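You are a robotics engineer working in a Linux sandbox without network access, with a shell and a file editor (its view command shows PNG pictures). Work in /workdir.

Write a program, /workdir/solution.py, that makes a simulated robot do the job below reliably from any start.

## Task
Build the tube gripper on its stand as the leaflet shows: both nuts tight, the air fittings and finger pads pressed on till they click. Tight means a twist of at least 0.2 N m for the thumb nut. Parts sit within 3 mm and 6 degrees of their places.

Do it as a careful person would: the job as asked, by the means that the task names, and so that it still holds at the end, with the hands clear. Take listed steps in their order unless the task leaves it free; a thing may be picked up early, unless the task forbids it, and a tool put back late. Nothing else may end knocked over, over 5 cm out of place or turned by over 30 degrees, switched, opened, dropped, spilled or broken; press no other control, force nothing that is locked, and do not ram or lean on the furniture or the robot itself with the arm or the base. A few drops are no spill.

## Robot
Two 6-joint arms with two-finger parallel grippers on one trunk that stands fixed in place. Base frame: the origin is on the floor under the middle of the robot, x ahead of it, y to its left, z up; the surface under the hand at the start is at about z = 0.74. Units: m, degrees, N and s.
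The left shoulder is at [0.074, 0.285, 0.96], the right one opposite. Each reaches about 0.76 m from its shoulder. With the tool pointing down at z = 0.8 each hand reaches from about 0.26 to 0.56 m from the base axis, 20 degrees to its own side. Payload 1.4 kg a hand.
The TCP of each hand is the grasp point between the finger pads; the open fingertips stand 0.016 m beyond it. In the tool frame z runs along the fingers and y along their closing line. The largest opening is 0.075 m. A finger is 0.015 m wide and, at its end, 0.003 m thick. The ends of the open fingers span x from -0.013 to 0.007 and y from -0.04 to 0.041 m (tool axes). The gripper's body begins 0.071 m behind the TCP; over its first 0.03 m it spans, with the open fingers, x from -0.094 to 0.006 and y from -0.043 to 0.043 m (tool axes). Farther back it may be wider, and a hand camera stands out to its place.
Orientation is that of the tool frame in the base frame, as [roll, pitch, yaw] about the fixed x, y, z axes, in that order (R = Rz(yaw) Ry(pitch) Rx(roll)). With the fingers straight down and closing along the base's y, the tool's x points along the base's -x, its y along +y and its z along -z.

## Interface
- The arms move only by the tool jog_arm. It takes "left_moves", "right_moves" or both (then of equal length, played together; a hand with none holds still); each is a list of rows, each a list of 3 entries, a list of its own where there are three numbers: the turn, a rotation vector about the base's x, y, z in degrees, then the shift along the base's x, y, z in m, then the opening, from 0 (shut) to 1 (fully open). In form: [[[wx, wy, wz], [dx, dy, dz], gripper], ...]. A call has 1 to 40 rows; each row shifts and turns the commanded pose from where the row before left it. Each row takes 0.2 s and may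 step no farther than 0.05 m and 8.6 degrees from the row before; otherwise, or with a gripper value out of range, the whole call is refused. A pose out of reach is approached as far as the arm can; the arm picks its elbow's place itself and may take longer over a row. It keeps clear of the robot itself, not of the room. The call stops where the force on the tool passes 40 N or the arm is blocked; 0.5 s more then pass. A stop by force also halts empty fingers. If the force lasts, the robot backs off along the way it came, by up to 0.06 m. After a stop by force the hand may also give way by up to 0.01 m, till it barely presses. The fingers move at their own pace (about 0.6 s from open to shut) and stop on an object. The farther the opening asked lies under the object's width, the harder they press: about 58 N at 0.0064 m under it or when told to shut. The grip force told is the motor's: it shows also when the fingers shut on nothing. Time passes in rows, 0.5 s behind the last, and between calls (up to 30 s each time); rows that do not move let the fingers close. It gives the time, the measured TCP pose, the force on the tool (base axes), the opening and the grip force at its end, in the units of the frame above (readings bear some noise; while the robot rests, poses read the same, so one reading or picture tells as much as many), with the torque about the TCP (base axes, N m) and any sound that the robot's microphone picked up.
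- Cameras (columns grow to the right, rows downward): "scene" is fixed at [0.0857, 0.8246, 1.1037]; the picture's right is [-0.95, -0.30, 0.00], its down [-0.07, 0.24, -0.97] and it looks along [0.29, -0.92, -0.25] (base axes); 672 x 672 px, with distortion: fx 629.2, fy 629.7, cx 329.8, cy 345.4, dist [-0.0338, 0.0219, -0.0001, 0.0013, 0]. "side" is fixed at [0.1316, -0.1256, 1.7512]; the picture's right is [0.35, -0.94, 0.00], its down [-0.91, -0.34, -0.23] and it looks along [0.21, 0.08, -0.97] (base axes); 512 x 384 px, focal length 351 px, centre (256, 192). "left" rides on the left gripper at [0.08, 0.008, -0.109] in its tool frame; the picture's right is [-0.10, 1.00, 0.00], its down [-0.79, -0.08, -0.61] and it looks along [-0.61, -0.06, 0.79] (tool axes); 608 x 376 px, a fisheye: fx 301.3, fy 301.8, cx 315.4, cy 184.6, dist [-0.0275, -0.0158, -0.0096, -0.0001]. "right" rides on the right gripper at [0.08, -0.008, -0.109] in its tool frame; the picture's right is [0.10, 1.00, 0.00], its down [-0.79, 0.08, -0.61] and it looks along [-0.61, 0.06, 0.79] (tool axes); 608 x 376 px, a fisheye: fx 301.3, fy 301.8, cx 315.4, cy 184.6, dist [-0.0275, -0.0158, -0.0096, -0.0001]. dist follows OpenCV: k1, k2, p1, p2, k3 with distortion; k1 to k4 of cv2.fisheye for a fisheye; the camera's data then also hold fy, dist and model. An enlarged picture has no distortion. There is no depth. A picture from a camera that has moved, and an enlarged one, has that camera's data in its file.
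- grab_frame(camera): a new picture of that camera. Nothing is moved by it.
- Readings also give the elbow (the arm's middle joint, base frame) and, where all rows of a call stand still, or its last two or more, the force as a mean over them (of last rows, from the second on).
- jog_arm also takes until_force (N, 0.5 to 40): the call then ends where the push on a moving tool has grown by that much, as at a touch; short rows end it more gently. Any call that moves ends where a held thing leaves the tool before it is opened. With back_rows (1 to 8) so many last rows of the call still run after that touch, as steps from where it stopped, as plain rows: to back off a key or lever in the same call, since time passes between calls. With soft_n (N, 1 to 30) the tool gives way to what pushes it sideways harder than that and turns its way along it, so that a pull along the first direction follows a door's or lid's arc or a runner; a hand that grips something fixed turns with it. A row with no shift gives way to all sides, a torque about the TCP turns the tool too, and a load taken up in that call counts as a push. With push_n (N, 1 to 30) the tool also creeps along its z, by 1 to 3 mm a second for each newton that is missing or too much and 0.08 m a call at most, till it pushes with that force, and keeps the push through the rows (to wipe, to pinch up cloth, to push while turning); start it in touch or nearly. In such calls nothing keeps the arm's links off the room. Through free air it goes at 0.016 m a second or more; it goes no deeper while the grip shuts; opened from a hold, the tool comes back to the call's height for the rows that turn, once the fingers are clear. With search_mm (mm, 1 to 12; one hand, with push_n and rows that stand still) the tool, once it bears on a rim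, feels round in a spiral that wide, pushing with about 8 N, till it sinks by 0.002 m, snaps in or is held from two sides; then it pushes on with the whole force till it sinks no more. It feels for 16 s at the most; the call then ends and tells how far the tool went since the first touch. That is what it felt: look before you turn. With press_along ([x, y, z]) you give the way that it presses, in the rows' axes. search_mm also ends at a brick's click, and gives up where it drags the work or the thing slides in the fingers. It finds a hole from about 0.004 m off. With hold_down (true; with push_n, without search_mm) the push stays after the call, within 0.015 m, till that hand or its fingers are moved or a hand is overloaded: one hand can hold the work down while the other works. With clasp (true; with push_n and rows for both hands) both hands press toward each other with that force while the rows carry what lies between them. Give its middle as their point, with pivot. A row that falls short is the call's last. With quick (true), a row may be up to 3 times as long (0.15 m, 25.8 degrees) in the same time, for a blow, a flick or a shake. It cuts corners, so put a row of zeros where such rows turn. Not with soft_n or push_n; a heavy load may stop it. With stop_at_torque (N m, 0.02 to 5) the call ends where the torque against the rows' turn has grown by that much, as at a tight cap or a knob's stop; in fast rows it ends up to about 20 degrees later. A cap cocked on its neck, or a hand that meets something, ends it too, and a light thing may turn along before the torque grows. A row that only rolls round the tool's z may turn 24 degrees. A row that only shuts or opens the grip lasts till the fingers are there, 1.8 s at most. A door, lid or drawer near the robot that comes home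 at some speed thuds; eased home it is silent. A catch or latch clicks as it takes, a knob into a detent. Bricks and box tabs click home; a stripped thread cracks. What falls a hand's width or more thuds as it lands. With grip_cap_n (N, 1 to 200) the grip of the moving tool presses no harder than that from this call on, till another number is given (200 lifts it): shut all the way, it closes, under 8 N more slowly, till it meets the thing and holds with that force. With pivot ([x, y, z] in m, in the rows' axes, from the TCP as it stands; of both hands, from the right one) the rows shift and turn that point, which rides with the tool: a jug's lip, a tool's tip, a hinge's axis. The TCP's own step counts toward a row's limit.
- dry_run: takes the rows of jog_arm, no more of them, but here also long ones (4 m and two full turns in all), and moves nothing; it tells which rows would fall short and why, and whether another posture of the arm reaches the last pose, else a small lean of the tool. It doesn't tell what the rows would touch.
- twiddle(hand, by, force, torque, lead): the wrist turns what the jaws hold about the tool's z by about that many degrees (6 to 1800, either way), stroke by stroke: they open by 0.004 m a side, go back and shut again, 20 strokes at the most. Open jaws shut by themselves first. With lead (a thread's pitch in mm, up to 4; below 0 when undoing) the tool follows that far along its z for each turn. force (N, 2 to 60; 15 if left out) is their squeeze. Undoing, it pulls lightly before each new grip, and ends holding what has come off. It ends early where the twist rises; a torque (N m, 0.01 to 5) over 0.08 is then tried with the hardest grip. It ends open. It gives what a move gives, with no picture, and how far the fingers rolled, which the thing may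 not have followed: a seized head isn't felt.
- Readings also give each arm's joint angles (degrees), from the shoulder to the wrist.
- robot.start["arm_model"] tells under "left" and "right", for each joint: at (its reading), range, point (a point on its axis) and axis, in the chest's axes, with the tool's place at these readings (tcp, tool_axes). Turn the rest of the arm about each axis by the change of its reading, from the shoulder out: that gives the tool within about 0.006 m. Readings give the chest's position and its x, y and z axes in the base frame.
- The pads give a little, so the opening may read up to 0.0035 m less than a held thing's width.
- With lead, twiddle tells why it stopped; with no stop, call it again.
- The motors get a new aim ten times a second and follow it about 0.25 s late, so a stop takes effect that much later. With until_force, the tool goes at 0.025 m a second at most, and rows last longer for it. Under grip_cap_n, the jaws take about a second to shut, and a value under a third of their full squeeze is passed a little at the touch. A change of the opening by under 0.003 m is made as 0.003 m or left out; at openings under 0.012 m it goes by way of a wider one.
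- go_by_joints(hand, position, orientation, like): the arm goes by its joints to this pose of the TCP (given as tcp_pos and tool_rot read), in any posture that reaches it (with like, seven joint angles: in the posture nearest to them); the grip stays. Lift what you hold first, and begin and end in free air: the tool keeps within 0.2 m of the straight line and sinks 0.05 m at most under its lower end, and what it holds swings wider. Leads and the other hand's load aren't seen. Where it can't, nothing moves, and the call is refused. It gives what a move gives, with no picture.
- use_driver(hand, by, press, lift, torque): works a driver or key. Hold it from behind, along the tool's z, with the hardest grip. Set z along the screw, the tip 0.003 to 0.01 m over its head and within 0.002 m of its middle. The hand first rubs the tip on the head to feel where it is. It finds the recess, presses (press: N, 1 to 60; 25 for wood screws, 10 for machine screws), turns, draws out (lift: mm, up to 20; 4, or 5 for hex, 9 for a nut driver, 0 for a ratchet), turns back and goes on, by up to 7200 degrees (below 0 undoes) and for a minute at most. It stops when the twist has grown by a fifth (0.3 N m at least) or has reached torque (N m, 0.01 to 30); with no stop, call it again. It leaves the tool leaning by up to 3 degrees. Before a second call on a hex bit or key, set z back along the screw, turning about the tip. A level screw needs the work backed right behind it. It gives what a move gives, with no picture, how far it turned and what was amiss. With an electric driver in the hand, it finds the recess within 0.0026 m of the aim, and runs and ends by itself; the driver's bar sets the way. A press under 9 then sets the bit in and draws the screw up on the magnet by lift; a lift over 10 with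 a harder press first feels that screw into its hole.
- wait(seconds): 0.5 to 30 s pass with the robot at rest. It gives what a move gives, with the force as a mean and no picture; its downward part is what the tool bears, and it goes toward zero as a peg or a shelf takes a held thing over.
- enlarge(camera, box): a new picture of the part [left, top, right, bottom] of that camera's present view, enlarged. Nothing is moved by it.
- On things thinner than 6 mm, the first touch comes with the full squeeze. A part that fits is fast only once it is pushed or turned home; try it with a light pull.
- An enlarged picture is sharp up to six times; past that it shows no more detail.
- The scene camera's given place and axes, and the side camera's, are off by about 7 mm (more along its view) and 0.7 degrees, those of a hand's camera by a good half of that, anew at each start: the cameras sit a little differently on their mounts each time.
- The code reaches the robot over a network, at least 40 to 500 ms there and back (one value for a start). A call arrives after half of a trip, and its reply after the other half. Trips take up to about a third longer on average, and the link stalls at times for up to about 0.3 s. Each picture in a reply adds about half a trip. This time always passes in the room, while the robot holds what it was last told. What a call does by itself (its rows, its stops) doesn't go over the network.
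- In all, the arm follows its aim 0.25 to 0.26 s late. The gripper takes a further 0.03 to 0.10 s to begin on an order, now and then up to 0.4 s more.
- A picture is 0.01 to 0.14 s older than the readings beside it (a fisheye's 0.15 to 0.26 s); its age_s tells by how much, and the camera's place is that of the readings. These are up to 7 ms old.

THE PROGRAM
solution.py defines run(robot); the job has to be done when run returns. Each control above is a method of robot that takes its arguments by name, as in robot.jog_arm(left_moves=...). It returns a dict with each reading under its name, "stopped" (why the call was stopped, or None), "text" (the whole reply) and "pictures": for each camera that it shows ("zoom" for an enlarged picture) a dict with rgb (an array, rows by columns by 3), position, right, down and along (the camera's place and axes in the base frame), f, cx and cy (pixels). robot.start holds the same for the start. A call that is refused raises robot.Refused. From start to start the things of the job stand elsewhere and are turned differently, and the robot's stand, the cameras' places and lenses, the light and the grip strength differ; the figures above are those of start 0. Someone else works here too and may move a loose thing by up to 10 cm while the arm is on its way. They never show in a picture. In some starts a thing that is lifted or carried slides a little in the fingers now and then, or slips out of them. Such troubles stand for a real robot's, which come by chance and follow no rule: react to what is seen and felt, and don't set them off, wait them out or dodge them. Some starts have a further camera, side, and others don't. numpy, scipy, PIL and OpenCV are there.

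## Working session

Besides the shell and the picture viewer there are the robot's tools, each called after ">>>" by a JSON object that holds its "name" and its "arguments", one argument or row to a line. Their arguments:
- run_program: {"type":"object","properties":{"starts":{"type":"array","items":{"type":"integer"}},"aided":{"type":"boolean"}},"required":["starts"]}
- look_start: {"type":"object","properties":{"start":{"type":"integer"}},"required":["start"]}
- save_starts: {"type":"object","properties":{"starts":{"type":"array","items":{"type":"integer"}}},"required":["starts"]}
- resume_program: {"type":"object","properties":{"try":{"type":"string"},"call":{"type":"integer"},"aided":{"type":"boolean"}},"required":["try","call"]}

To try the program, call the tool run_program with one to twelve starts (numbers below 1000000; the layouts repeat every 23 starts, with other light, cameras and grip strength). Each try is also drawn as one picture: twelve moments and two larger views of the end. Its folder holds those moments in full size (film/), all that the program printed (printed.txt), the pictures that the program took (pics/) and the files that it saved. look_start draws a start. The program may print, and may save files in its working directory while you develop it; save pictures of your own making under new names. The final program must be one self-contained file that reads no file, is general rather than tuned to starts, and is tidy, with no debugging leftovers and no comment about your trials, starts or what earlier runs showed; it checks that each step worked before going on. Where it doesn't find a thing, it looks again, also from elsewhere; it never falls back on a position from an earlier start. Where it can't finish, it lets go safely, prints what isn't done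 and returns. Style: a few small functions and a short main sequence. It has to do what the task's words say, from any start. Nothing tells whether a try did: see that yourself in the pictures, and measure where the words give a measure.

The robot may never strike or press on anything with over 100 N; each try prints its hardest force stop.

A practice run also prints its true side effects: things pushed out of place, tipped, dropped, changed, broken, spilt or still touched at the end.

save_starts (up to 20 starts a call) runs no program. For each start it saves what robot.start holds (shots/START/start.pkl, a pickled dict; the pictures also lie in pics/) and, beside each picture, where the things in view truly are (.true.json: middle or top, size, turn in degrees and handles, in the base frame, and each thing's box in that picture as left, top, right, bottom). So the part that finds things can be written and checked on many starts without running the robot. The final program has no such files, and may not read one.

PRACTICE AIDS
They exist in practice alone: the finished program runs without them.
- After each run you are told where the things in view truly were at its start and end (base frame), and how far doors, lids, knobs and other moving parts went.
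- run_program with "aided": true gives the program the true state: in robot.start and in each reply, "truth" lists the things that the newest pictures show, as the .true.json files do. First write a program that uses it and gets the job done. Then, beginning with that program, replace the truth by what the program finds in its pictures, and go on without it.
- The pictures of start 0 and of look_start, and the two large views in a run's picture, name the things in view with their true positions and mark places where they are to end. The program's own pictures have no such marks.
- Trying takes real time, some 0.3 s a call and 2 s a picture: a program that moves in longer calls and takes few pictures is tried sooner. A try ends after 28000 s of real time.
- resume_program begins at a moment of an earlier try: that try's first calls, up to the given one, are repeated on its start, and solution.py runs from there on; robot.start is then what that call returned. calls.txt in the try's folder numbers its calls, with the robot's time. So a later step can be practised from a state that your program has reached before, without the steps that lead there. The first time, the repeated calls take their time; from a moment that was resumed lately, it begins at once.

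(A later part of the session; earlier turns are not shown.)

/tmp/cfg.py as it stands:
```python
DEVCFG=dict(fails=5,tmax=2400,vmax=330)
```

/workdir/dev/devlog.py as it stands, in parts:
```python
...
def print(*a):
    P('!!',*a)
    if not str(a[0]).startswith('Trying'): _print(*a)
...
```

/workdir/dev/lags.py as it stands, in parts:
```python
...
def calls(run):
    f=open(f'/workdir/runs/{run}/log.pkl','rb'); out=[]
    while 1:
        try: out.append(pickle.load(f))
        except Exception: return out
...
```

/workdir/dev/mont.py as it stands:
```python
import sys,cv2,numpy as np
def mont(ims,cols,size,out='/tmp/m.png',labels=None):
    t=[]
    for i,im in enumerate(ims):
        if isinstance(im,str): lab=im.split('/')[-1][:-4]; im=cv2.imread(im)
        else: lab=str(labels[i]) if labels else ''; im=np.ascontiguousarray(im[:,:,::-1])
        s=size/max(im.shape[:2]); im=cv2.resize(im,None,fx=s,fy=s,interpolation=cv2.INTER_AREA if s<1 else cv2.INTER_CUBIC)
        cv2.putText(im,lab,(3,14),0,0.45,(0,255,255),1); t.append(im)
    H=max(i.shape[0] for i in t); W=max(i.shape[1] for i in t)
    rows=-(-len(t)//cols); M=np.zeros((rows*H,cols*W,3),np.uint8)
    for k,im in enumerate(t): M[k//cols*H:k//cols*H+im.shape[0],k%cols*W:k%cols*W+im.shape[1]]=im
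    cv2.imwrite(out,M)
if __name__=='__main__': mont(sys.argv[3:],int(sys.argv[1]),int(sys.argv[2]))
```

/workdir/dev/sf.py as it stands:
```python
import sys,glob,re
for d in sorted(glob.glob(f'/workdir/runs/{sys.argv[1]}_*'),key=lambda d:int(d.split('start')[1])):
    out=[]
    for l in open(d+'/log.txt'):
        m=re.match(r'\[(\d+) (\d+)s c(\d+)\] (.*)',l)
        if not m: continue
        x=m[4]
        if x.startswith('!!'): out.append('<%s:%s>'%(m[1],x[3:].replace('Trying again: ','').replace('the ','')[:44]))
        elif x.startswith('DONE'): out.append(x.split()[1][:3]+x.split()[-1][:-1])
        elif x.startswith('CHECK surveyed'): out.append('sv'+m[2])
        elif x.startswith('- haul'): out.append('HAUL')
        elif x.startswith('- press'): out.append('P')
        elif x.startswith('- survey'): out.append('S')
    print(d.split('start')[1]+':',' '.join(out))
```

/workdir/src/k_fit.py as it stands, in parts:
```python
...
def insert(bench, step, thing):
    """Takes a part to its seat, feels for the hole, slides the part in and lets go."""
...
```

```bash
cd /workdir && cat src/k_fit.py src/l_haul.py src/m_main.py; cat mk.sh; cat dev/devlog.py
```

```text
# ---------------------------------------------------------------- fitting parts

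# Offsets at which to feel for a hole: along the camera's line of sight, where pictures tell least, and across it.
TAPS = ((0, 0), (0, 0), (1, 0), (-1, 0), (0, 1), (0, -1), (0, 0), (2, 0), (-2, 0), (1, 1), (-1, -1), (1, -1), (-1, 1),
        (0, 2), (0, -2), (3, 0), (-3, 0))
SHAKES = ((0, 0), (3, 0), (0, 3), (-3, 0), (0, -3))


def watch(bench, arm, step, reach=9):
    """Corrects the stand's pose from what the arm sees round a seat."""
    middle = Thing(step.kind, bench.one("stand").T @ step.seat).middle()
    fit_stand(bench, arm.shoot(middle, 45 + SHAPES[step.kind].radius), reach)


def push_home(arm, most):
    """Pushes down where the tool is, harder and harder, till something clicks."""
    clicks, start = arm.clicks, arm.tool(arm.goal)
    with contextlib.suppress(Stopped):
        for force in range(10, most + 1, 4):
            if arm.clicks == clicks and norm((arm.under_load() - start)[:2, 3]) < 5:
                arm.drive(arm.command(arm.goal, -force * Z), pace=6)
    arm.drive(arm.command(arm.goal), pace=15)


def insert(bench, step, thing):
    """Takes a part to its seat, feels for the hole, slides the part in and lets go."""
    stand, shape = bench.one("stand"), thing.shape
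    ways = [np.eye(4)] + [about(shape.middle, spin(Y, 180))] * (step.kind in END_FOR_END)
    move = fetch(bench, thing, stand.T @ step.seat @ np.array(ways), step.entry + 20)
    arm, seat = move.arm, inv(stand.T) @ move.T

    def tool(height, offset=(0, 0)):
        return stand.T @ at(*offset, height) @ seat @ inv(arm.hold)

    def height():
        return (thing.middle(inv(stand.T) @ arm.under_load() @ arm.hold) - thing.middle(seat))[2]

    approach(bench, arm, tool(step.entry), 15)
    watch(bench, arm, step)
    bench.touched = True
    sight = unit((inv(stand.T) @ tool(0) @ arm.mount - seat)[:3, 3])
    axes = spin(Z, heading(sight))[:2, :2] * [1.2 + 0.6 * norm(sight[:2]) ** 2, 1.2]
    for count, offset in enumerate(TAPS @ axes.T):
        if not any(TAPS[count]):
            arm.settle(tool(step.entry + 6), 1.5, 1)
            feel_hold(bench, arm)
            if not bench.relief().clears(tool(step.proud)[None], move.release, 0, -3)[0]:
                raise Trouble(f"the {step.kind} has slid too far in the fingers")
            watch(bench, arm, step, 3)
        arm.settle(tool(step.entry + 3, offset), 0.8)
        arm.glide(tool(step.entry - 9, offset), 4, -step.push * Z)
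        if height() < step.entry - 3.5:
            break
    else:
        raise Trouble(f"the {step.kind} does not go in")
    for more, shake in zip((3, 4, 5, 6, 6), SHAKES):
        before = height()
        arm.glide(tool(step.proud - 2, offset + shake), 4, -(step.push + more) * Z)
        if height() < step.proud + (3.5 if height() > before - 1 else 1.5):
            break
    arm.glide(tool(max(height(), 0), offset), 12, -step.push * Z)
    if step.kind in CLICKING:
        push_home(arm, 26)
    elif height() > step.entry - 3.5:
        raise Trouble(f"the {step.kind} jams")
    arm.drive(arm.command(arm.reach(tool(height(), offset))), pace=12)
    bench.things.remove(thing)
    release(bench, arm, move.release)


@contextlib.contextmanager
def counting_on(bench, thing):
    """For a while, takes a thing to be there."""
    bench.things.append(thing)
    try:
        yield
    finally:
        bench.things = bench.without(thing)


def sighted(bench, step):
    """The step's part as it is seen on its hole or post, or None."""
    stand, shape, fits = bench.one("stand"), SHAPES[step.kind], []
    for azimuth in (0, 70, -70):
        top = place(stand.T @ step.seat, Z[None] * (shape.corners[:, 2].max() - 6))[0]
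        with counting_on(bench, Thing(step.kind, stand.T @ step.seat @ at(z=step.proud))):
            view = look(bench, top, 40 + shape.radius, 170 + shape.radius, azimuth, 45)
            fit_stand(bench, view)
        blockers = blockers_of(view, bench.things, top, shape.radius)
        fits += [refine(view, shape, T, T, spread(1, [0.6, 0.6, 3]), blockers, (5, 3, 2))
                 for T in stand.T @ step.seat @ at(z=np.arange(0, step.entry + 2, 2.5))]
        if plausible(step.kind, max(fits, key=by_merit)):
            return Thing(step.kind, max(fits, key=by_merit).T)
    return None


def press(bench, step, thing):
    """Presses on a push-fit part with the shut fingertips."""
    stand, relief, top = bench.one("stand"), bench.relief(), thing.shape.corners[:, 2].max()
    yaws, leans = np.mgrid[0:360:15, -40:41:10].reshape(2, -1)
    touches = inv(stand.T) @ thing.T @ at(z=top) @ downward(yaws, leans) @ at(3 * np.sign(leans), 0, -16)
    options = []
    for arm in bench.arms:
        q = arm.reach(stand.T @ touches)
        room = np.minimum(leeway(q), leeway(arm.reach(at(z=30) @ stand.T @ touches)))
        for i in np.flatnonzero((room > 4) & relief.clears(at(z=-5) @ stand.T @ touches, 0, 6)):
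            give = arm.strain(q[i], thing.middle(), -30 * Z, 0)
            if leeway(q[i] + give) > -6:
                options.append(((leans[i] / 15) ** 2 + abs(give).max() / 4 + max(0, 15 - room[i]) / 5
                                + 2 * bench.dice.random(), arm, touches[i]))
    if not options:
        raise Trouble(f"no finger gets at the {step.kind}")
    _, arm, touch = min(options, key=by_first)
    with counting_on(bench, thing):
        approach(bench, arm, stand.T @ touch, 25, 0)
        watch(bench, arm, step)
        for _ in range(4):
            arm.settle(at(z=5) @ stand.T @ touch, 0.8)
            arm.glide(stand.T @ touch, 3, -3 * Z)
            if norm((arm.under_load() - stand.T @ touch)[:2, 3]) < 1.3:
                break
        push_home(arm, 30)
        rise(bench, arm, 30)


def strokes(bench, step):
    """The arm and the run of grips, in the stand's frame, that turn a nut farthest at one go."""
    stand, relief, options = bench.one("stand"), bench.relief(), []
    for arm, lean in itertools.product(bench.arms, range(-60, 61, 10)):
        grips = step.seat @ at(z=13.5) @ downward(-np.arange(0, 720, 3), lean) @ at(z=-8)
        fine = np.minimum(leeway(arm.reach(stand.T @ grips)), leeway(arm.reach(at(z=25) @ stand.T @ grips))) > 3
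        fine[fine] = relief.clears(stand.T @ grips[fine], 35, 4, 1)
        runs = [list(run) for usable, run in itertools.groupby(range(len(grips)), fine.__getitem__) if usable]
        options += [(len(run) / (1 + (lean / 45) ** 2) * (1 + 0.2 * bench.failures * bench.dice.random()), arm, grips[run])
                    for run in runs if len(run) > 4]
    if not options:
        raise Trouble("no hand gets at the nut")
    return max(options, key=by_first)[1:]


def screw(bench, step):
    """Turns a nut down, stroke by stroke, till the fingers slip on it against a firm twist. Tells whether they did."""
    stand = bench.one("stand")
    arm, grips = strokes(bench, step)
    approach(bench, arm, stand.T @ grips[0], 30, 35)
    watch(bench, arm, step)
    arm.settle(at(z=20) @ stand.T @ grips[0], 1.5)
    arm.settle(stand.T @ grips[0], 1)
    path = arm.reach(stand.T @ grips[np.linspace(0, len(grips) - 1, 1 + (len(grips) + 3) // 5).round().astype(int)])
    twists, stiff, tight, back = [0.1] * 3, 0, False, []
    for _ in range(9 * 120 // (len(grips) - 1) + 5):
        with contextlib.suppress(Stopped):
            turn = [arm.command(q, -2 * Z) for q in path]
            twists.append(arm.drive(35, *back, 35, 20 - min(stiff, 4), *turn, quick=not stiff)[arm.side + "_wrist_torque"][2])
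            twist = twists[-1] - min(np.median(twists), 0.12)
            stiff = stiff + 1 if twist > 0.1 else 0
            tight = stiff > 2 and twist > max(0.22, 0.42 - 0.03 * stiff)
        back = [arm.command(q) for q in path[::-1]]
        if tight:
            break
    arm.drive(back[0], 35)
    arm.goal = path[-1]
    rise(bench, arm, 30)
    return tight


def loose(bench, kind):
    """A loose part of a kind; it is looked for if none is known, or if one has gone astray."""
    last, bench.sought = bench.sought, None
    if last and last not in bench.things:
        survey(bench, kind, last.middle() * [1, 1, 0] + BOARD * Z)
    elif not bench.all(kind):
        survey(bench, kind)
    return bench.all(kind)[bench.failures % len(bench.all(kind))]


def install(bench, step):
    """Does one step of the leaflet, and goes on trying till the part is seen to sit right and is fast."""
    seen, height, fast, clicks, bench.failures = None, 0, False, sum(arm.clicks for arm in bench.arms), 0
    for _ in range(14):
        try:
            if bench.astray:
                refind_stand(bench)
            if bench.touched:
                seen, bench.touched = sighted(bench, step), False
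                height = seen and (inv(bench.one("stand").T @ step.seat) @ seen.T)[2, 3]
            clicked = step.kind in CLICKING and sum(arm.clicks for arm in bench.arms) > clicks
            if seen and height < 2.5 + 1.5 * clicked and (fast or clicked or not step.proud):
                bench.done, bench.sought = bench.done + 1, None
                bench.one("stand").shape = built(bench.done)
                return
            bench.touched = bool(seen)
            if not seen:
                insert(bench, step, loose(bench, step.kind))
            elif height > step.proud + 4.5 or not step.proud:
                with counting_on(bench, seen):
                    insert(bench, step, seen)
            elif step.kind == "nut":
                fast = screw(bench, step)
            else:
                press(bench, step, seen)
                fast = height < 2.5
        except Trouble as trouble:
            recover(bench, trouble)
    raise Trouble(f"the {step.kind} could not be fitted")


# ---------------------------------------------------------------- bringing the stand within reach

def awkwardness(bench, T):
    """For poses of the stand: how far its seats lie beyond the reach of a hand that points down."""
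    seats = place(T, np.array([step.seat[:3, 3] for step in STEPS]))
    far = np.min([norm((seats - arm.base)[..., :2], axis=-1) for arm in bench.arms], 0)
    return (((far - 475).clip(0) / 25) ** 2).mean(-1) + (far.max(-1) - 475).clip(0) / 25


def trail(T, side, bearing, lengths):
    """The stand's poses as one stud is pulled along a bearing; the other end follows like a trailer."""
    skew = np.radians(heading(side * T[:3, 0]) - bearing)
    skew = np.degrees(2 * np.arctan(np.tan(skew / 2) * np.exp(-lengths / 142)))
    return (at(*(T @ at(62 * side))[:2, 3], BOARD + 31) @ spin(Z, bearing) @ at(lengths)
            @ spin(Z, skew + 90 - 90 * side) @ at(-62 * side))


def in_the_way(bench, poses):
    swept = [planes for T in poses for planes in SHAPES["stand"].planes_at(T)[:1]]
    return [thing for thing in bench.things if thing.kind in HOLDS
            and outside(swept, place(thing.T, thing.shape.edges[::5, :3]) * [1, 1, 0] + (BOARD + 10) * Z).min() < 16]


def plan_haul(bench):
    """The best pull: its cost, the stud, the bearing and the stand's poses on the way."""
    stand, fixed = bench.one("stand"), Relief(bench.all("board") + bench.all("neighbours"))
    rim, lengths, options = SHAPES["stand"].edges[:, :3], np.arange(0, 201, 10), []
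    rim = rim[rim[:, 2] < -27][::3]
    for side, bearing in itertools.product(BOTH, range(100, 261, 10)):
        poses = trail(stand.T, side, bearing, lengths)
        stud, skew = (stand.T @ at(62 * side))[:3, 3], angle(side * stand.T[:3, 0], spin(Z, bearing)[:3, 0])
        if skew > 150 or all(norm(stud - arm.base) > 700 or abs((heading(arm.base - stud) - bearing + 180) % 360 - 180) > 40
                             for arm in bench.arms):
            continue
        clear = [fixed.height(place(T, rim), min(12, 2 * i)).max() < BOARD + 1 for i, T in enumerate(poses)]
        rear, front = (fixed.height(place(poses, rect(10, 100, 0, x * side, -10))).min(1) >= BOARD - 1 for x in (-80, 90))
        costs = awkwardness(bench, poses) + lengths / 300 + max(0, skew - 125) / 50
        for i in np.flatnonzero(np.cumprod(rear & np.r_[True, clear[1:]]) * front * (lengths >= 40))[::2]:
            options.append((costs[i] + 0.25 * len(in_the_way(bench, poses[:i + 1])), side, bearing, poses[:i + 1]))
    return min(options, key=by_first, default=(np.inf, 0, 0, ()))


def haul_grip(bench, side, bearing, poses):
    """The arm and the grip on a stud with which a pull strains the soft joints least."""
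    relief, way, options = bench.relief(), spin(Z, bearing)[:3, 0], []
    studs = place(np.array([bench.one("stand").T, poses[-1]]), np.array([[62 * side, 0, 25]]))[:, 0]
    forces = [22 * unit(0.5 * way + T[:3, 0] * (way @ T[:3, 0])) + 17 * Z for T in poses[[0, -1]]]
    for arm, yaw, lean in itertools.product(bench.arms, range(-90, 91, 15), range(20, 71, 10)):
        T = at(*studs.T) @ downward(yaw, lean) @ at(z=-6)
        q = arm.reach(np.array([*T, at(z=35) @ T[0]]))
        if leeway(q).min() > 6 and relief.clears(T[:1], 22, 4)[0]:
            give = np.array([arm.strain(*each, 0) for each in zip(q, studs, forces)])
            if leeway(q[:2] + give).min() > 0:
                options.append((norm(give / [8, 5, 8, 12, 12, 12]), arm, T[0]))
    if not options:
        raise Trouble("no hand gets at the stand")
    return min(options, key=by_first)[1:]


def haul(bench, side, bearing, poses):
    """Pulls the stand by a stud, taking some weight off that end, just hard enough to keep it sliding."""
    stand, way, length = bench.one("stand"), spin(Z, bearing)[:3, 0], 10 * (len(poses) - 1)
    arm, T = haul_grip(bench, side, bearing, poses)
    grip = inv(stand.T) @ T
    approach(bench, arm, T, 35, 22)
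    fit_stand(bench, arm.shoot(stand.middle(), 100))
    T = stand.T @ grip
    arm.settle(at(z=18) @ T, 1.5)
    arm.settle(T, 1, 2)
    arm.drive(0)
    pull, moved, steps = 13 * way, np.zeros(3), []
    while moved @ way < length - 6 and arm.width > 3 and (len(steps) < 16 or sum(steps[-16:]) > 8):
        with contextlib.suppress(Stopped):
            arm.drive(arm.command(arm.reach(at(*way * (moved @ way + 12)) @ T), pull + (5 + 0.58 * norm(pull)) * Z), pace=12)
        steps.append((arm.under_load() - T)[:3, 3] @ way - moved @ way)
        moved = (arm.under_load() - T)[:3, 3] * [1, 1, 0]
        pull = pull + way * np.clip(8 - steps[-1], -8, 5) * 0.35 + 0.12 * (way * (moved @ way) - moved)
        pull *= min(1, 24 / norm(pull))
    stand.T = trail(stand.T, side, heading(moved), norm(moved))
    with contextlib.suppress(Stopped):
        arm.drive(arm.command(arm.reach(at(*moved) @ T)), pace=12)
    release(bench, arm, 22)


def set_aside(bench, thing, poses):
    """Puts a thing down clear of the stand's way."""
    relief = Relief(bench.without(thing) + [Thing("stand", T) for T in poses[::2]])
    places = resting_places(bench, relief, thing)
    if not len(places):
        raise Trouble(f"there is no room for the {thing.kind}")
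    put_down(bench, fetch(bench, thing, places, RISE, 50))


def bring_near(bench):
    """Slides the stand, with its way cleared first, till the hands can work on it from above."""
    for _ in range(6):
        now = awkwardness(bench, bench.one("stand").T)
        cost, side, bearing, poses = plan_haul(bench) if now > 2.5 else (np.inf, 0, 0, ())
        if cost > now:
            return
        try:
            for thing in in_the_way(bench, poses):
                set_aside(bench, thing, poses)
            bench.sought = None
            haul(bench, side, bearing, poses)
        except Trouble as trouble:
            recover(bench, trouble)
        refind_stand(bench)


# ---------------------------------------------------------------- the job

def stow(bench):
    """Lets go safely and takes both hands out of the way."""
    recover(bench)
    for arm in bench.arms:
        with contextlib.suppress(Trouble):
            bench.swing(arm, arm.rest)


def run(robot):
    bench = Bench(robot)
    try:
        calibrate(bench)
        survey(bench, "body", thorough=True)
        bring_near(bench)
        for step in STEPS:
            install(bench, step)
        print("The gripper is built.")
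    except (Trouble, robot.Refused) as trouble:
        print(f"Stopped: {trouble}. Not fitted: " + ", ".join(step.kind for step in STEPS[bench.done:]))
    stow(bench)
#!/bin/bash
# dev build: ./mk.sh "dict(resume='...',stage=3)" [extra files]
cd /workdir; echo "DEVCFG=${1:-dict()}" > /tmp/cfg.py; shift; ./build.sh dev/state.py dev/devlog.py /tmp/cfg.py "$@"

# ======== DEV
import pickle,time,os,sys,traceback,zlib
np.set_printoptions(suppress=True,precision=2,linewidth=190)
class Log:
    def __init__(s,robot): s.r=robot; s.start=robot.start; s.n=0; s.t=0; s.Refused=robot.Refused; s.f=open('log.pkl','wb'); s.note('start',{},robot.start)
    def note(s,n,k,r):
        s.t=r.get('time',s.t); s.last=r
        pickle.dump((n,k,{a:b for a,b in r.items() if a!='pictures'}),s.f); s.f.flush()
    def __getattr__(s,n):
        if n.startswith('__'): raise AttributeError(n)
        def f(**k):
            r=getattr(s.r,n)(**k); s.n+=1; s.note(n,k,r)
            for l in r.get('text','').split('\n'):
                if n not in('enlarge','grab_frame') and l and not l.startswith(('time','left','right','chest','truth','stops so')): P('   >',l[:200])
            return r
        return f
R=None; BASE=0; BENCH=[None]; NV=[0]; LAST=[None]; LASTFIT=[]
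LOGF=open('log.txt','w')
def P(*a): _print(f'[{R.n+BASE} {R.t:.0f}s c{time.process_time():.0f}]',*a,flush=True,file=LOGF)
_print=print
def print(*a):
    P('!!',*a)
    if not str(a[0]).startswith('Trying'): _print(*a)
def check(b,name):
    os.makedirs('ck',exist_ok=True); pickle.dump(state(b),open(f'ck/{R.n+BASE}.pkl','wb')); P('CHECK',name,R.n+BASE)
def wrap(name,owner=None):
    def deco(h):
        g=getattr(owner,name) if owner else globals()[name]
        f=lambda *a,**k:h(g,*a,**k)
        setattr(owner,name,f) if owner else globals().__setitem__(name,f)
    return deco
@wrap('shoot',Arm)
def _(g,self,point,radius):
    v=g(self,point,radius); NV[0]+=1; v.id=NV[0]; os.makedirs('v',exist_ok=True); p=R.last['pictures']['zoom']; LAST[0]=v
    cv2.imwrite(f'v/{v.id}.png',p['rgb'][:,:,::-1],[16,1]); pickle.dump(dict(pic={k:x for k,x in p.items() if k!='rgb'},side=self.side,q=self.q,width=self.width,n=R.n,point=point,radius=radius,state=state(BENCH[0])),open(f'v/{v.id}.pkl','wb')); return v
def snap(view,things,name,others=()):
    im=np.uint8(view.rgb.clip(0,255)).copy()
    for t,col in zip(things,[(0,255,0),(255,0,255),(0,255,255)]*9):
        for x,y in outline(view,t.shape,t.T,planes_of(o for o in list(things)+list(others) if o is not t))[1].round().astype(int): im[y,x]=col
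    os.makedirs('s',exist_ok=True); cv2.imwrite(f's/{view.id:03d}_{name.replace(" ","")}.jpg',im[:,:,::-1],[1,88])
@wrap('match')
def _(g,view,*a):
    f=g(view,*a); LASTFIT[:]=[view,f]; return f
@wrap('inspect')
def _(g,b,t,*a):
    p=t.middle(); ok=g(b,t,*a); f=match(LAST[0],t,b.without(t),2,spread(2,1)); snap(LAST[0],[t],t.kind+('' if ok else '_NO'))
    P('inspect',t.kind,ok,'v',LAST[0].id,t.middle().round(1),'moved',norm(t.middle()-p).round(1),'tilt',angle(t.T[:3,2],Z).round(),'sup %.2f col %.2f credit %.2f'%(f.support,f.colour,credit(LAST[0],t.kind,f,b.without(t)))); return ok
def fitlog(name,t,T0,T1,others):
    v,f=LASTFIT; u=Thing(t.kind,f.T); u.shape=t.shape; snap(v,[u],name+'_'+t.kind,others)
    P('  ',name,t.kind,'v',v.id,'sup %.2f col %.2f'%(f.support,f.colour),'turn',gap(T0,T1)[:3].round(1),'shift',(t.middle(T1)-t.middle(T0)).round(1))
@wrap('observe')
def _(g,b,arm,t):
    T0=t.T
    try: return g(b,arm,t)
    finally: fitlog('obs',t,T0,t.T,b.without(t))
@wrap('feel_hold')
def _(g,b,arm):
    T0=arm.hold; g(b,arm); fitlog('hold',arm.load,T0,arm.hold,b.without(arm.load))
@wrap('fit_stand')
def _(g,b,*a):
    t=b.one('stand'); T0=t.T
    try: return g(b,*a)
    finally: fitlog('fit',t,T0,t.T,b.without(t))
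@wrap('plan')
def _(g,b,t,*a,**k):
    m=g(b,t,*a,**k); P('plan',t.kind,t.middle().round(),m.arm.side,'skew',gap(np.eye(4),m.skew)[:3].round(),'w',m.width,'open',m.opening,m.release,'tilt',angle((t.T@m.grip)[:3,2],-Z).round(),angle((m.T@m.grip)[:3,2],-Z).round(),'q',m.arm.reach(t.T@m.grip).round(),m.arm.reach(m.T@m.grip).round(),'final' if m.final else ('stage',m.T[:3,3].round(),angle(m.T[:3,2],Z).round())); return m
def lag(a): return (joints(a.base,a.told)-a.q).round(1)
@wrap('anchor',Arm)
def _(g,a):
    e=lag(a); g(a); P('   anchor before',e,'after',lag(a))
@wrap('glide',Arm)
def _(g,a,T,pace=20,force=(0,0,0)):
    try: return g(a,T,pace,force)
    finally:
        if norm(force): P('    push',np.array(force).round(1),'left',(a.under_load()-T)[:3,3].round(1),'F',R.last[a.side+'_ft_force'],'w %.1f'%a.width)
@wrap('sighted')
def _(g,b,step):
    t=g(b,step)
    if t: snap(LAST[0],[t],'seen_'+t.kind,b.things)
    P('sighted',step.kind,t and gap(b.one('stand').T@step.seat,t.T).round(1)); return t
for _n in('insert','press','screw','recover','survey','haul','set_aside','refind_stand','put_down','pick'):
    @wrap(_n)
    def _(g,b,*a,_n=_n,**k):
        P('-',_n,*[x for x in a if isinstance(x,(int,list,tuple)) and not isinstance(x,(Step,Move))]); return g(b,*a,**k)
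class DevStop(BaseException): pass
@wrap('recover')
def _(g,b,*a):
    g(b,*a)
    if a and b.failures>=DEVCFG.get('fails',4): raise DevStop('too many failures')
@wrap('look')
def _(g,*a,**k):
    if R.t>DEVCFG.get('tmax',2600) or NV[0]>DEVCFG.get('vmax',300): raise DevStop('too long')
    return g(*a,**k)
@wrap('push_home')
def _(g,a,m):
    T=a.under_load(); g(a,m); P('    push_home moved',(a.under_load()-T)[:3,3].round(1))
@wrap('plan_haul')
def _(g,b):
    r=g(b); P('plan_haul now %.1f'%awkwardness(b,b.one('stand').T),'cost %.1f'%r[0],r[1:3],10*len(r[3])-10,[t.kind for t in in_the_way(b,r[3])] if len(r[3]) else ''); return r
def standlog(b): S=b.one('stand').T; P('stand',S[:3,3].round(1),'yaw %.1f tilt %.1f awk %.1f'%(heading(S[:3,0]),angle(S[:3,2],Z),awkwardness(b,S)),[a.offset.round(1).tolist() for a in b.arms])
@wrap('install')
def _(g,b,step):
    check(b,f'step {b.done} {step.kind}'); t=R.t; g(b,step); P('DONE',step.kind,'failures',b.failures,'%.0fs'%(R.t-t))
@wrap('bring_near')
def _(g,b):
    standlog(b); check(b,'surveyed'); g(b); standlog(b)
_run=run
def run(robot):
    global R,BASE,Bench,calibrate,survey,bring_near,STEPS
    R=Log(robot); cfg=DEVCFG
    if cfg.get('resume'): R.start=pickle.load(open('/workdir/shots/0/start.pkl','rb'))
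    b=Bench(R); BENCH[0]=b
    try:
        stage=cfg.get('stage',0)
        if cfg.get('resume'):
            BASE=int(cfg['resume'].split('/')[-1][:-4]); restore(b,pickle.load(open(cfg['resume'],'rb')))
        if stage<1: calibrate(b); standlog(b); check(b,'calibrated')
        if stage<2: survey(b,"body",thorough=True)
        if stage<3: bring_near(b)
        for step in STEPS[b.done:cfg.get('until',99)]: install(b,step)
        print('The gripper is built.' if b.done==len(STEPS) else f'dev end at {b.done}')
    except (Trouble,robot.Refused) as e:
        P(traceback.format_exc()[-900:]); print(f'Stopped: {e}. Done {b.done}')
    except DevStop as e:
        print(f'DevStop {e}. Done {b.done}'); return
    except Exception:
        P(traceback.format_exc()); print('CRASH',traceback.format_exc()[-300:]); return
    stow(b); P('END')
```

```bash
cd /workdir && ls runs/ | tail -14; python dev/sf.py 036 2>&1 | cut -c1-260; cat dev/ins.py dev/lags.py dev/raw.py | head -70
```

```text
035_start10
035_start12
036_start0
036_start10
036_start12
036_start13
036_start14
036_start16
036_start18
036_start2
036_start3
036_start7
036_start8
036_start9
0: S sv352 dow57 <205:fingers missed dowel> <216:fingers missed dowel> <225:dowel is not where it was> S <261:no grip gets dowel to its place> <261:no grip gets dowel to its place> <261:DevStop too many failures. Done 1>
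2: S sv414 dow52 <266:no grip gets dowel to its place> <266:no grip gets dowel to its place> <266:no grip gets dowel to its place> <266:no grip gets dowel to its place> <266:no grip gets dowel to its place> <266:DevStop too many failures. Done 1>
3: S sv310 HAUL dow51 dow47 spa36 bod74 nut220 <471:left arm stopped: stopped in row 5 (left han> S <495:right arm stopped: stopped in row 1 (right h> S nut476 sen40 sen36 red94 blu94 fin42 fin38 pad90 <999:right arm stopped: stopped in row 3 (right h> <1050:r
7: S sv384 dow55 dow144 spa81 bod46 nut206 nut299 sen47 sen44 red101 blu56 fin41 fin41 pad82 pad68 <915:The gripper is built.>
8: S sv522 dow47 <272:no grip gets dowel to its place> <272:no grip gets dowel to its place> <272:no grip gets dowel to its place> <272:no grip gets dowel to its place> <272:no grip gets dowel to its place> <272:DevStop too many failures. Done 1>
9: S sv344 HAUL dow44 dow42 spa64 bod70 nut194 nut274 <580:fingers missed sensor> <590:fingers do not get down beside sensor> <602:fingers do not get down beside sensor> <614:fingers do not get down beside sensor> <626:fingers do not get down beside sensor> <6
10: S sv331 dow50 dow85 spa47 S <453:no body is to be seen> S <565:left arm stopped: stopped in row 4 (left han> S <705:no body is to be seen> S <846:left arm stopped: stopped in row 4 (left han> S bod1148 nut203 nut272 sen50 sen36 red102 <1194:fingers do not 
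12: S sv424 dow53 dow52 spa50 bod46 nut201 nut220 <562:sensor does not go in> sen209 <621:sensor is not where it was> S sen142 <824:red fitting does not go in> <959:red fitting does not go in> red430 <1129:blue fitting does not go in> <1265:blue fitting does n
13: S sv387 HAUL dow44 dow45 spa46 bod77 nut517 nut250 sen76 sen69 <816:fingers do not get down beside red fitting> <927:red fitting does not go in> <958:fingers do not get down beside red fitting> <963:a pose is beyond left arm's reach> <972:fingers do not ge
14: S sv384 dow47 dow65 spa46 bod77 nut235 nut280 <565:fingers missed sensor> sen183 <633:fingers missed sensor> <643:fingers missed sensor> <657:fingers missed sensor> <666:fingers missed sensor> <677:fingers missed sensor> <677:DevStop too many failures. Don
16: S sv407 dow53 dow47 spa47 bod76 nut218 nut223 <500:sensor has slid too far in fingers> <527:sensor is not where it was> <542:sensor is not where it was> S sen153 <668:fingers missed sensor> sen227 red68 blu81 fin45 fin50 P pad128 pad94 <1047:The gripper is
18: S sv447 HAUL dow58 dow130 spa46 bod86 nut220 nut526 sen46 sen44 red108 <987:blue fitting does not go in> <1125:blue fitting does not go in> <1156:left arm stopped: stopped in row 2 (left han> <1269:blue fitting does not go in> <1280:DevStop too long. Done 
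import sys,glob,re,collections,numpy as np
T=collections.defaultdict(list)
num=r'\[ *([-\d.]+) +([-\d.]+) +([-\d.]+) *\]'
for d in sorted(glob.glob(f'/workdir/runs/{sys.argv[1]}_*')):
    cur=None
    for l in open(d+'/log.txt'):
        m=re.search(r'\] plan ([a-z ]+) \[.*tilt ([\d.]+) ([\d.]+).* final',l)
        if m: cur=dict(k=m[1],tilt=float(m[3]),s=d.split('start')[1],h=np.zeros(3),p=[])
        if not cur: continue
        m=re.search(r'hold .*shift '+num,l)
        if m: cur['h']+=np.array(m.groups(),float)
        m=re.search(r'push '+num+' left '+num,l)
        if m: cur['p'].append([float(x) for x in m.groups()[2:]])
        if 'sighted' in l or '!!' in l:
            if cur['p']: T[cur['k'].split()[-1]].append(cur)
            cur=None
for k,v in T.items():
    print(k)
    o=[]
    for c in v:
        p=np.array(c['p']); f0=p[0,0]; taps=np.cumprod(p[:,0]==f0).sum(); hard=p[p[:,0]<f0]
        o.append('%s:t%d n%d los%+.1f e%s'%(c['s'],c['tilt'],taps,c['h']@[.5,0,-.86],'%+.1f'%(hard[-1,3]-2) if len(hard) else '?'))
    print('   '+' | '.join(o))
exec(open('/workdir/dev/p1.py').read().split("if __name__")[0])
def calls(run):
    f=open(f'/workdir/runs/{run}/log.pkl','rb'); out=[]
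    while 1:
        try: out.append(pickle.load(f))
        except Exception: return out
def P(r,s): return pose(Rotation.from_euler('xyz',r[s+'_tool_rot'],degrees=True).as_rotvec(degrees=True),1000*np.array(r[s+'_tcp_pos']))
def trace(run):
    C=calls(run); told={s:P(C[0][2],s) for s in('left','right')}; B={'left':np.array([60,300,960]),'right':np.array([60,-300,960])}
    for i,(n,k,r) in enumerate(C):
        for s in told:
            rows=k.get(s+'_moves')
            if rows:
                q0=joints(B[s],told[s])
                for w,d,o in rows: t=told[s]; told[s]=pose(np.array(w,float),t[:3,3]+1000*np.array(d))@at(*-t[:3,3])@t
                q=joints(B[s],P(r,s)); yield i,s,len(rows),rows[-1][2]*75,joints(B[s],told[s]),joints(B[s],told[s])-q0,q,(told[s]-P(r,s))[:3,3],r
                if r['stopped']: told[s]=P(r,s)
            if n=='go_by_joints' and k['hand']==s: told[s]=pose(Rotation.from_euler('xyz',k['orientation'],degrees=True).as_rotvec(degrees=True),1000*np.array(k['position']))
if __name__=='__main__':
  np.set_printoptions(precision=1,floatmode='fixed',sign=' ')
  for i,s,n,o,qt,dq,q,e,r in trace(sys.argv[1]):
    if int(sys.argv[2])<=i<=int(sys.argv[3]): print(i,s[0],n,'o%.0f'%o,'dq',dq,'lag',qt-q,'e',e,'F',np.array(r[s+'_ft_force']),'w%.1f'%(1000*r[s+'_width']))
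# python dev/raw.py RUN from to : raw calls
import sys,pickle,numpy as np
np.set_printoptions(suppress=True,precision=1,linewidth=200)
def calls(run):
    f=open(f'/workdir/runs/{run}/log.pkl','rb'); L=[]
    while True:
        try: L.append(pickle.load(f))
        except Exception: return L
if __name__=='__main__':
  L=calls(sys.argv[1])
  for i in range(int(sys.argv[2]),int(sys.argv[3])+1):
    n,k,r=L[i]
    if n!='jog_arm': continue
    s='left' if 'left_moves' in k else 'right'; m=k[s+'_moves']
    print(i,'%.1f'%r['time'],s[0],len(m),'d',(1000*np.sum([x[1] for x in m],0)),'o%.0f'%(m[-1][2]*75),'p',1000*np.array(r[s+'_tcp_pos']),'F',np.array(r[s+'_ft_force']),'T',r[s+'_wrist_torque'],'w%.1f'%(1000*r[s+'_width']),(r['stopped'] or '')[:40],r.get('heard') or '')
```

```bash
cd /workdir && grep -n "" runs/036_start3/log.txt | awk -F'[][ ]' '{n=$2+0} (n>=440 && n<=500)' | cut -c1-250; echo ....; awk -F'[][ ]' '{n=$2+0} (n>=965 && n<=1052)' runs/036_start3/log.txt | cut -c1-270
```

```text
128:[441 781s c163]    obs nut v 92 sup 0.69 col 0.93 turn [ 0.5 -1.2  1.5] shift [-0.4  0.8 -0.2]
129:[450 788s c163]    hold nut v 93 sup 0.29 col 0.92 turn [-1.1  0.5 -0.1] shift [ 1.7 -0.1  1.8]
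130:[450 788s c163] - put_down
131:[453 792s c163]    hold nut v 94 sup 0.67 col 0.95 turn [ 0.1  0.1 -0. ] shift [-0.1  0.1  0.2]
132:[456 795s c164]     push [-0.  -0.  -1.5] left [-2.8 -1.3 -1.1] F [-0.4, 0.6, 2.7] w 24.1
133:[459 798s c165] plan nut [375. -93. 762.] left skew [-0. -0.  0.] w 25.5 open 41.5 41.5 tilt 45.0 45.0 q [-56.  42. 109. -14. -15. -19.] [ 10.  62.  68.  62.  46. -72.] final
134:[459 798s c165] - pick
135:[463 810s c165]    obs nut v 95 sup 0.60 col 0.96 turn [ 0.   0.8 -1.7] shift [-2.8  0.2  1.5]
136:[470 816s c165]    hold nut v 96 sup 0.37 col 0.84 turn [-0.  -0.6 -0. ] shift [ 0.3 -0.2 -0.9]
137:[471 818s c166]    > heard: thud
138:[471 818s c166]    > stopped in row 5 (left hand): the held thing left the tool; the commanded pose is now the measured one
139:[471 818s c166] - recover
140:[471 818s c166] !! Trying again: the left arm stopped: stopped in row 5 (left hand): the held thing left the tool; the commanded pose is now the measured one
141:[473 821s c166] - survey
142:[475 822s c166]    anchor before [ 0.1 -0.5 -0.1  0.3  0.   0. ] after [ 0.1 -0.1  0.   0.   0.  -0.1]
143:[485 839s c169] inspect nut True v 99 [ 365.9 -105.8  758.7] moved 2.4 tilt 179.0 sup 0.62 col 0.96 credit 0.22
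144:[485 839s c169] - insert
145:[485 839s c173] plan nut [ 366. -106.  759.] right skew [-0.  5. -0.] w 25.5 open 38.5 41.5 tilt 61.0 30.0 q [ 52.  34. 141. -28.  54.  49.] [ 30.  46. 102.  33. -29.  90.] ('stage', array([336.,  -1., 763.]), np.float64(90.0))
146:[485 839s c173] - pick
147:[488 850s c173]    obs nut v 100 sup 0.76 col 0.83 turn [-0.2  0.9 -0.6] shift [-0.3  0.2 -0. ]
148:[494 856s c174]    hold nut v 101 sup 0.27 col 0.00 turn [-0. -0. -0.] shift [0. 0. 0.]
149:[494 856s c174] - put_down
150:[495 857s c174]    > stopped in row 1 (right hand): the held thing left the tool; the commanded pose is now the measured one
151:[495 857s c174] - recover
152:[495 857s c174] !! Trying again: the right arm stopped: stopped in row 1 (right hand): the held thing left the tool; the commanded pose is now the measured one
153:[497 859s c174] - survey
154:[499 861s c174]    anchor before [-0.1 -0.3 -0.4  0.5 -0.  -0. ] after [-0.   0.  -0.1  0.2  0.   0.1]
....
[966 1706s c268]    hold pad v 173 sup 0.76 col 0.66 turn [ 0. -0.  0.] shift [-0.1 -0.   0.2]
[970 1710s c268]     push [-0.  -0.  -1.5] left [-4.  -1.2 -0.2] F [0.1, -0.8, 4.4] w 18.4
[973 1713s c268] plan pad [ 395. -153.  758.] right skew [-0. -0.  0.] w 20 open 36.0 36.0 tilt 30.0 60.0 q [  3.  40. 118.  24. -29.  93.] [47. 46. 74.  2. -8. -5.] final
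[973 1713s c268] - pick
[976 1718s c269]    obs pad v 174 sup 0.78 col 1.00 turn [ 0.1 -3.4  2.9] shift [ 1.7 -0.2  1.9]
[984 1725s c269]    hold pad v 175 sup 0.86 col 0.99 turn [ 0.5 -3.3 -0. ] shift [-0.9  0.1  2.5]
[987 1732s c270]    fit stand v 176 sup 0.68 col 0.96 turn [-0.   0.2  0.4] shift [-1.   1.7  0.6]
[991 1735s c270]    hold pad v 177 sup 0.80 col 0.84 turn [ 0.  -0.2  1.6] shift [ 2.9  0.  -4.5]
[993 1736s c270]    fit stand v 178 sup 0.70 col 0.99 turn [-0.2  0.1 -0.1] shift [-0.8 -0.4  0.6]
[998 1742s c270]     push [-0. -0. -7.] left [1.4 0.5 4.8] F [-4.5, -5.4, 6.5] w 19.4
[999 1744s c270]    > stopped in row 3 (right hand): the arm was blocked; the commanded pose is now the measured one
[999 1744s c270]     push [ -0.  -0. -10.] left [ 1.  -0.7  2.6] F [-1.2, -1.3, 1.7] w 19.4
[999 1744s c270] - recover
[999 1744s c270] !! Trying again: the right arm stopped: stopped in row 3 (right hand): the arm was blocked; the commanded pose is now the measured one
[1001 1746s c270] - put_down
[1003 1748s c270]    anchor before [-0.2 -1.  -1.   1.3 -0.2 -0. ] after [ 0.1 -0.2  0.4 -0.2  0.1 -0. ]
[1006 1754s c271]    hold pad v 179 sup 0.82 col 1.00 turn [0.  0.1 0. ] shift [ 0.1 -0.  -0. ]
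[1008 1757s c271]     push [-0.  -0.  -1.5] left [-0.5 -0.4  2.3] F [-2.1, -0.5, 3.7] w 19.4
[1017 1769s c273]    fit stand v 180 sup 0.59 col 0.82 turn [ 0.3 -0.3 -0.5] shift [ 0.9 -2.  -0.2]
[1020 1774s c275]    fit stand v 181 sup 0.59 col 0.90 turn [0.1 0.2 0. ] shift [ 0.2 -0.1 -1. ]
[1023 1781s c277]    fit stand v 182 sup 0.56 col 0.87 turn [-0.2 -0.3  0.4] shift [0.3 0.2 0.1]
[1023 1781s c277] sighted pad None
[1023 1781s c277] - insert
[1023 1781s c278] plan pad [ 397. -154.  762.] right skew [ 0.  0. -0.] w 20 open 36.0 36.0 tilt 26.0 60.0 q [  5.  37. 120.  20. -25.  95.] [47. 46. 73.  2. -8. -5.] final
[1023 1781s c278] - pick
[1027 1792s c278]    obs pad v 183 sup 0.81 col 0.99 turn [-0.3 -0.9  2.9] shift [ 0.3  3.2 -1.8]
[1036 1799s c279]    hold pad v 184 sup 0.41 col 0.89 turn [ 0.3  5.2 -0.5] shift [-0.5 -0.1  0.3]
[1039 1806s c279]    fit stand v 185 sup 0.65 col 0.97 turn [-0.3  0.4  0.2] shift [-1.4  1.2  1.1]
[1043 1810s c279]    hold pad v 186 sup 0.91 col 0.28 turn [ 0. -0. -0.] shift [0. 0. 0.]
[1045 1811s c280]    fit stand v 187 sup 0.63 col 0.95 turn [-0.1 -0.   0. ] shift [-0.2 -0.2  0.1]
[1049 1816s c280]    > heard: snap
[1049 1816s c280]     push [-0. -0. -7.] left [2.1 1.9 3.4] F [2.9, 1.2, 7.7] w 19.4
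[1050 1818s c280]    > stopped in row 3 (right hand): the arm was blocked; the commanded pose is now the measured one
[1050 1818s c280]     push [ -0.  -0. -10.] left [1.4 0.4 0.9] F [-0.4, -1.1, 1.3] w 19.4
[1050 1818s c280] - recover
[1050 1818s c280] !! Trying again: the right arm stopped: stopped in row 3 (right hand): the arm was blocked; the commanded pose is now the measured one
[1052 1819s c280]    > heard: pop
[1052 1819s c280] - put_down
```

```bash
cd /workdir && python dev/raw.py 036_start3 462 471; python dev/raw.py 036_start3 486 495; python dev/lags.py 036_start3 994 999; python dev/raw.py 036_start3 994 999; python - <<'E'
import sys; sys.path.insert(0,'dev')
from raw import calls
L=calls('036_start3')
print(L[999][2]['text'])
print(L[999][1])
E
rm -f /tmp/m.png; python dev/mont.py 3 420 runs/036_start3/s/095* runs/036_start3/s/096* runs/036_start3/s/100* runs/036_start3/s/101* runs/036_start3/s/177* runs/036_start3/s/186*
```

```text
464 810.6 l 1 d [ -3.   -0.2 -13.9] o42 p [361.  -98.2 803.5] F [ 0.4 -0.2  1.3] T [0.06, 0.11, -0.02] w41.1  
465 811.5 l 2 d [  0.   -0.5 -30.1] o42 p [361.5 -99.4 774.5] F [-2.1  3.7  2.8] T [0.01, 0.04, 0.04] w41.1  
466 812.3 l 1 d [-0.7  0.4 -2.1] o42 p [360.9 -99.6 771.7] F [ 0.5 -0.4  1.3] T [0.07, 0.02, -0.03] w41.1  
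467 813.3 l 1 d [0 0 0] o0 p [361.  -99.2 771.7] F [-0.5  0.5  0.9] T [0.03, 0.06, 0.0] w24.1  
468 814.5 l 3 d [ 0.1  0.6 45. ] o0 p [357.2 -94.4 805.8] F [ 0.4 -0.1 -3.4] T [-0.08, -0.01, -0.05] w24.1  
471 818.4 l 27 d [151.3 325.5  34.5] o0 p [ 378.  -104.1  901.3] F [-0.7  0.  -0.1] T [-0.01, 0.05, -0.01] w0.0 stopped in row 5 (left hand): the held t thud
486 849.4 r 20 d [ -5.7  10.9 -11. ] o38 p [ 355.7 -110.1  811.9] F [0.8 0.1 2.5] T [-0.08, 0.08, 0.01] w38.1  
489 851.7 r 2 d [ -0.3   0.3 -20. ] o38 p [ 355.4 -109.8  792.8] F [-1.2  0.4  1.5] T [-0.04, 0.0, -0.03] w38.1  
490 852.7 r 2 d [ -0.2   0.3 -30.2] o38 p [ 354.7 -109.2  763. ] F [0.  0.6 2.7] T [-0.13, 0.09, -0.05] w38.1  
491 853.6 r 1 d [0 0 0] o0 p [ 355.5 -108.7  763.1] F [0.2 0.6 0.3] T [-0.01, -0.02, -0.03] w24.1  
492 854.9 r 3 d [ 0.2 -0.5 50.3] o0 p [ 353.5 -111.4  808.5] F [ 0.4  0.4 -3.1] T [0.07, -0.06, 0.0] w25.5  
495 857.1 r 17 d [-22.6 107.  -18.2] o0 p [ 356.2 -109.3  813.5] F [-1.6 -0.9 -2.8] T [0.05, -0.1, -0.02] w0.0 stopped in row 1 (right hand): the held  
994 r 1 o0 dq [ 0.6  1.4 -2.0  0.8  2.1  1.1] lag [ 0.2 -0.5  1.2 -0.8  0.6  0.8] e [-2.4 -0.3 -1.4] F [-6.7 -7.4 -1.6] w19.4
995 r 1 o0 dq [ 0.0 -0.2  0.3 -0.0  0.2  0.4] lag [ 0.2 -0.7  1.5 -0.9  0.5  0.5] e [-2.9 -0.7 -1.2] F [-0.7 -1.5  0.7] w19.4
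996 r 1 o0 dq [-0.0 -0.2  0.3 -0.1  0.0 -0.0] lag [ 0.3 -0.9  1.8 -1.0  0.6  0.5] e [-3.5 -1.1 -0.7] F [ 1.1 -0.4  0.4] w19.4
997 r 1 o0 dq [ 0.0 -0.2  0.3 -0.1  0.0 -0.0] lag [ 0.3 -1.0  1.9 -1.0  0.5  0.5] e [-4.0 -0.8  0.5] F [ 2.2  3.1  1.2] w19.4
998 r 8 o0 dq [ 0.0  3.7  4.0  5.0  0.4  0.0] lag [ 0.2  2.4  3.7  6.0  0.4  0.4] e [-28.3 -28.2 -66.8] F [-4.5 -5.4  6.5] w19.4
999 r 3 o0 dq [ 0.0  1.4  1.0  3.0  0.2  0.0] lag [ 0.4  4.0  4.5  9.8  0.7  0.3] e [-42.4 -43.3 -95.8] F [-1.2 -1.3  1.7] w19.4
994 1737.6 r 1 d [ 1.7  4.6 -2.3] o0 p [481.3 176.3 928.5] F [-6.7 -7.4 -1.6] T [0.08, -0.03, 0.09] w19.4  
995 1738.4 r 1 d [-0.3 -0.7  0.6] o0 p [481.5 176.  928.9] F [-0.7 -1.5  0.7] T [0.0, -0.04, 0.03] w19.4  
996 1739.2 r 1 d [-0.3 -0.6  0.4] o0 p [481.8 175.8 928.8] F [ 1.1 -0.4  0.4] T [0.0, -0.04, 0.04] w19.4  
997 1739.9 r 1 d [-0.6 -0.4  0.4] o0 p [481.7 175.1 928. ] F [2.2 3.1 1.2] T [-0.03, 0.01, 0.0] w19.4  
998 1742.1 r 8 d [-25.4 -28.7 -78.6] o0 p [480.6 173.8 916.7] F [-4.5 -5.4  6.5] T [0.16, -0.11, 0.02] w19.4  
999 1743.8 r 3 d [-12.8 -14.4 -26.1] o0 p [481.9 174.5 919.6] F [-1.2 -1.3  1.7] T [0.05, -0.03, 0.02] w19.4 stopped in row 3 (right hand): the arm w 
time: 1743.8
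left_tcp_pos: [0.2036, 0.4695, 1.0079]
left_tool_rot: [-180.0, 12.1, -130.2]
left_ft_force: [-0.5, 0.0, 0.9]
left_wrist_torque: [0.0, 0.02, 0.02]
left_width: 0.0
left_grasp_force: 38.3
left_joint angles: [-49.8, -12.1, 0.0, 108.2, 71.8, 90.0, 0.0]
left_elbow: [0.037, 0.2731, 1.2179]
right_tcp_pos: [0.4819, 0.1745, 0.9196]
right_tool_rot: [-177.6, 55.2, -122.9]
right_ft_force: [-1.2, -1.3, 1.7]
right_wrist_torque: [0.05, -0.03, 0.02]
right_width: 0.0194
right_grasp_force: 56.2
right_joint angles: [47.3, 47.7, 0.0, 66.3, 11.0, 84.4, -5.6]
right_elbow: [0.2062, -0.142, 1.1378]
right joints allow a turn about the tool's z of: [120.0, -110.0]
chest position: [-0.0002, -0.0, 0.9601]
chest axes: [[1.0, 0.0, 0.0001], [0.0, 1.0, 0.0001], [-0.0001, -0.0001, 1.0]]
stops so far: 1
stopped in row 3 (right hand): the arm was blocked; the commanded pose is now the measured one
{'right_moves': [[[-1.36, 1.19, -0.03], [-0.0041, -0.0047, -0.0089], 0.0], [[-1.36, 1.19, -0.03], [-0.0043, -0.0048, -0.0087], 0.0], [[-1.36, 1.18, -0.03], [-0.0044, -0.0049, -0.0085], 0.0]], 'quick': False}
```

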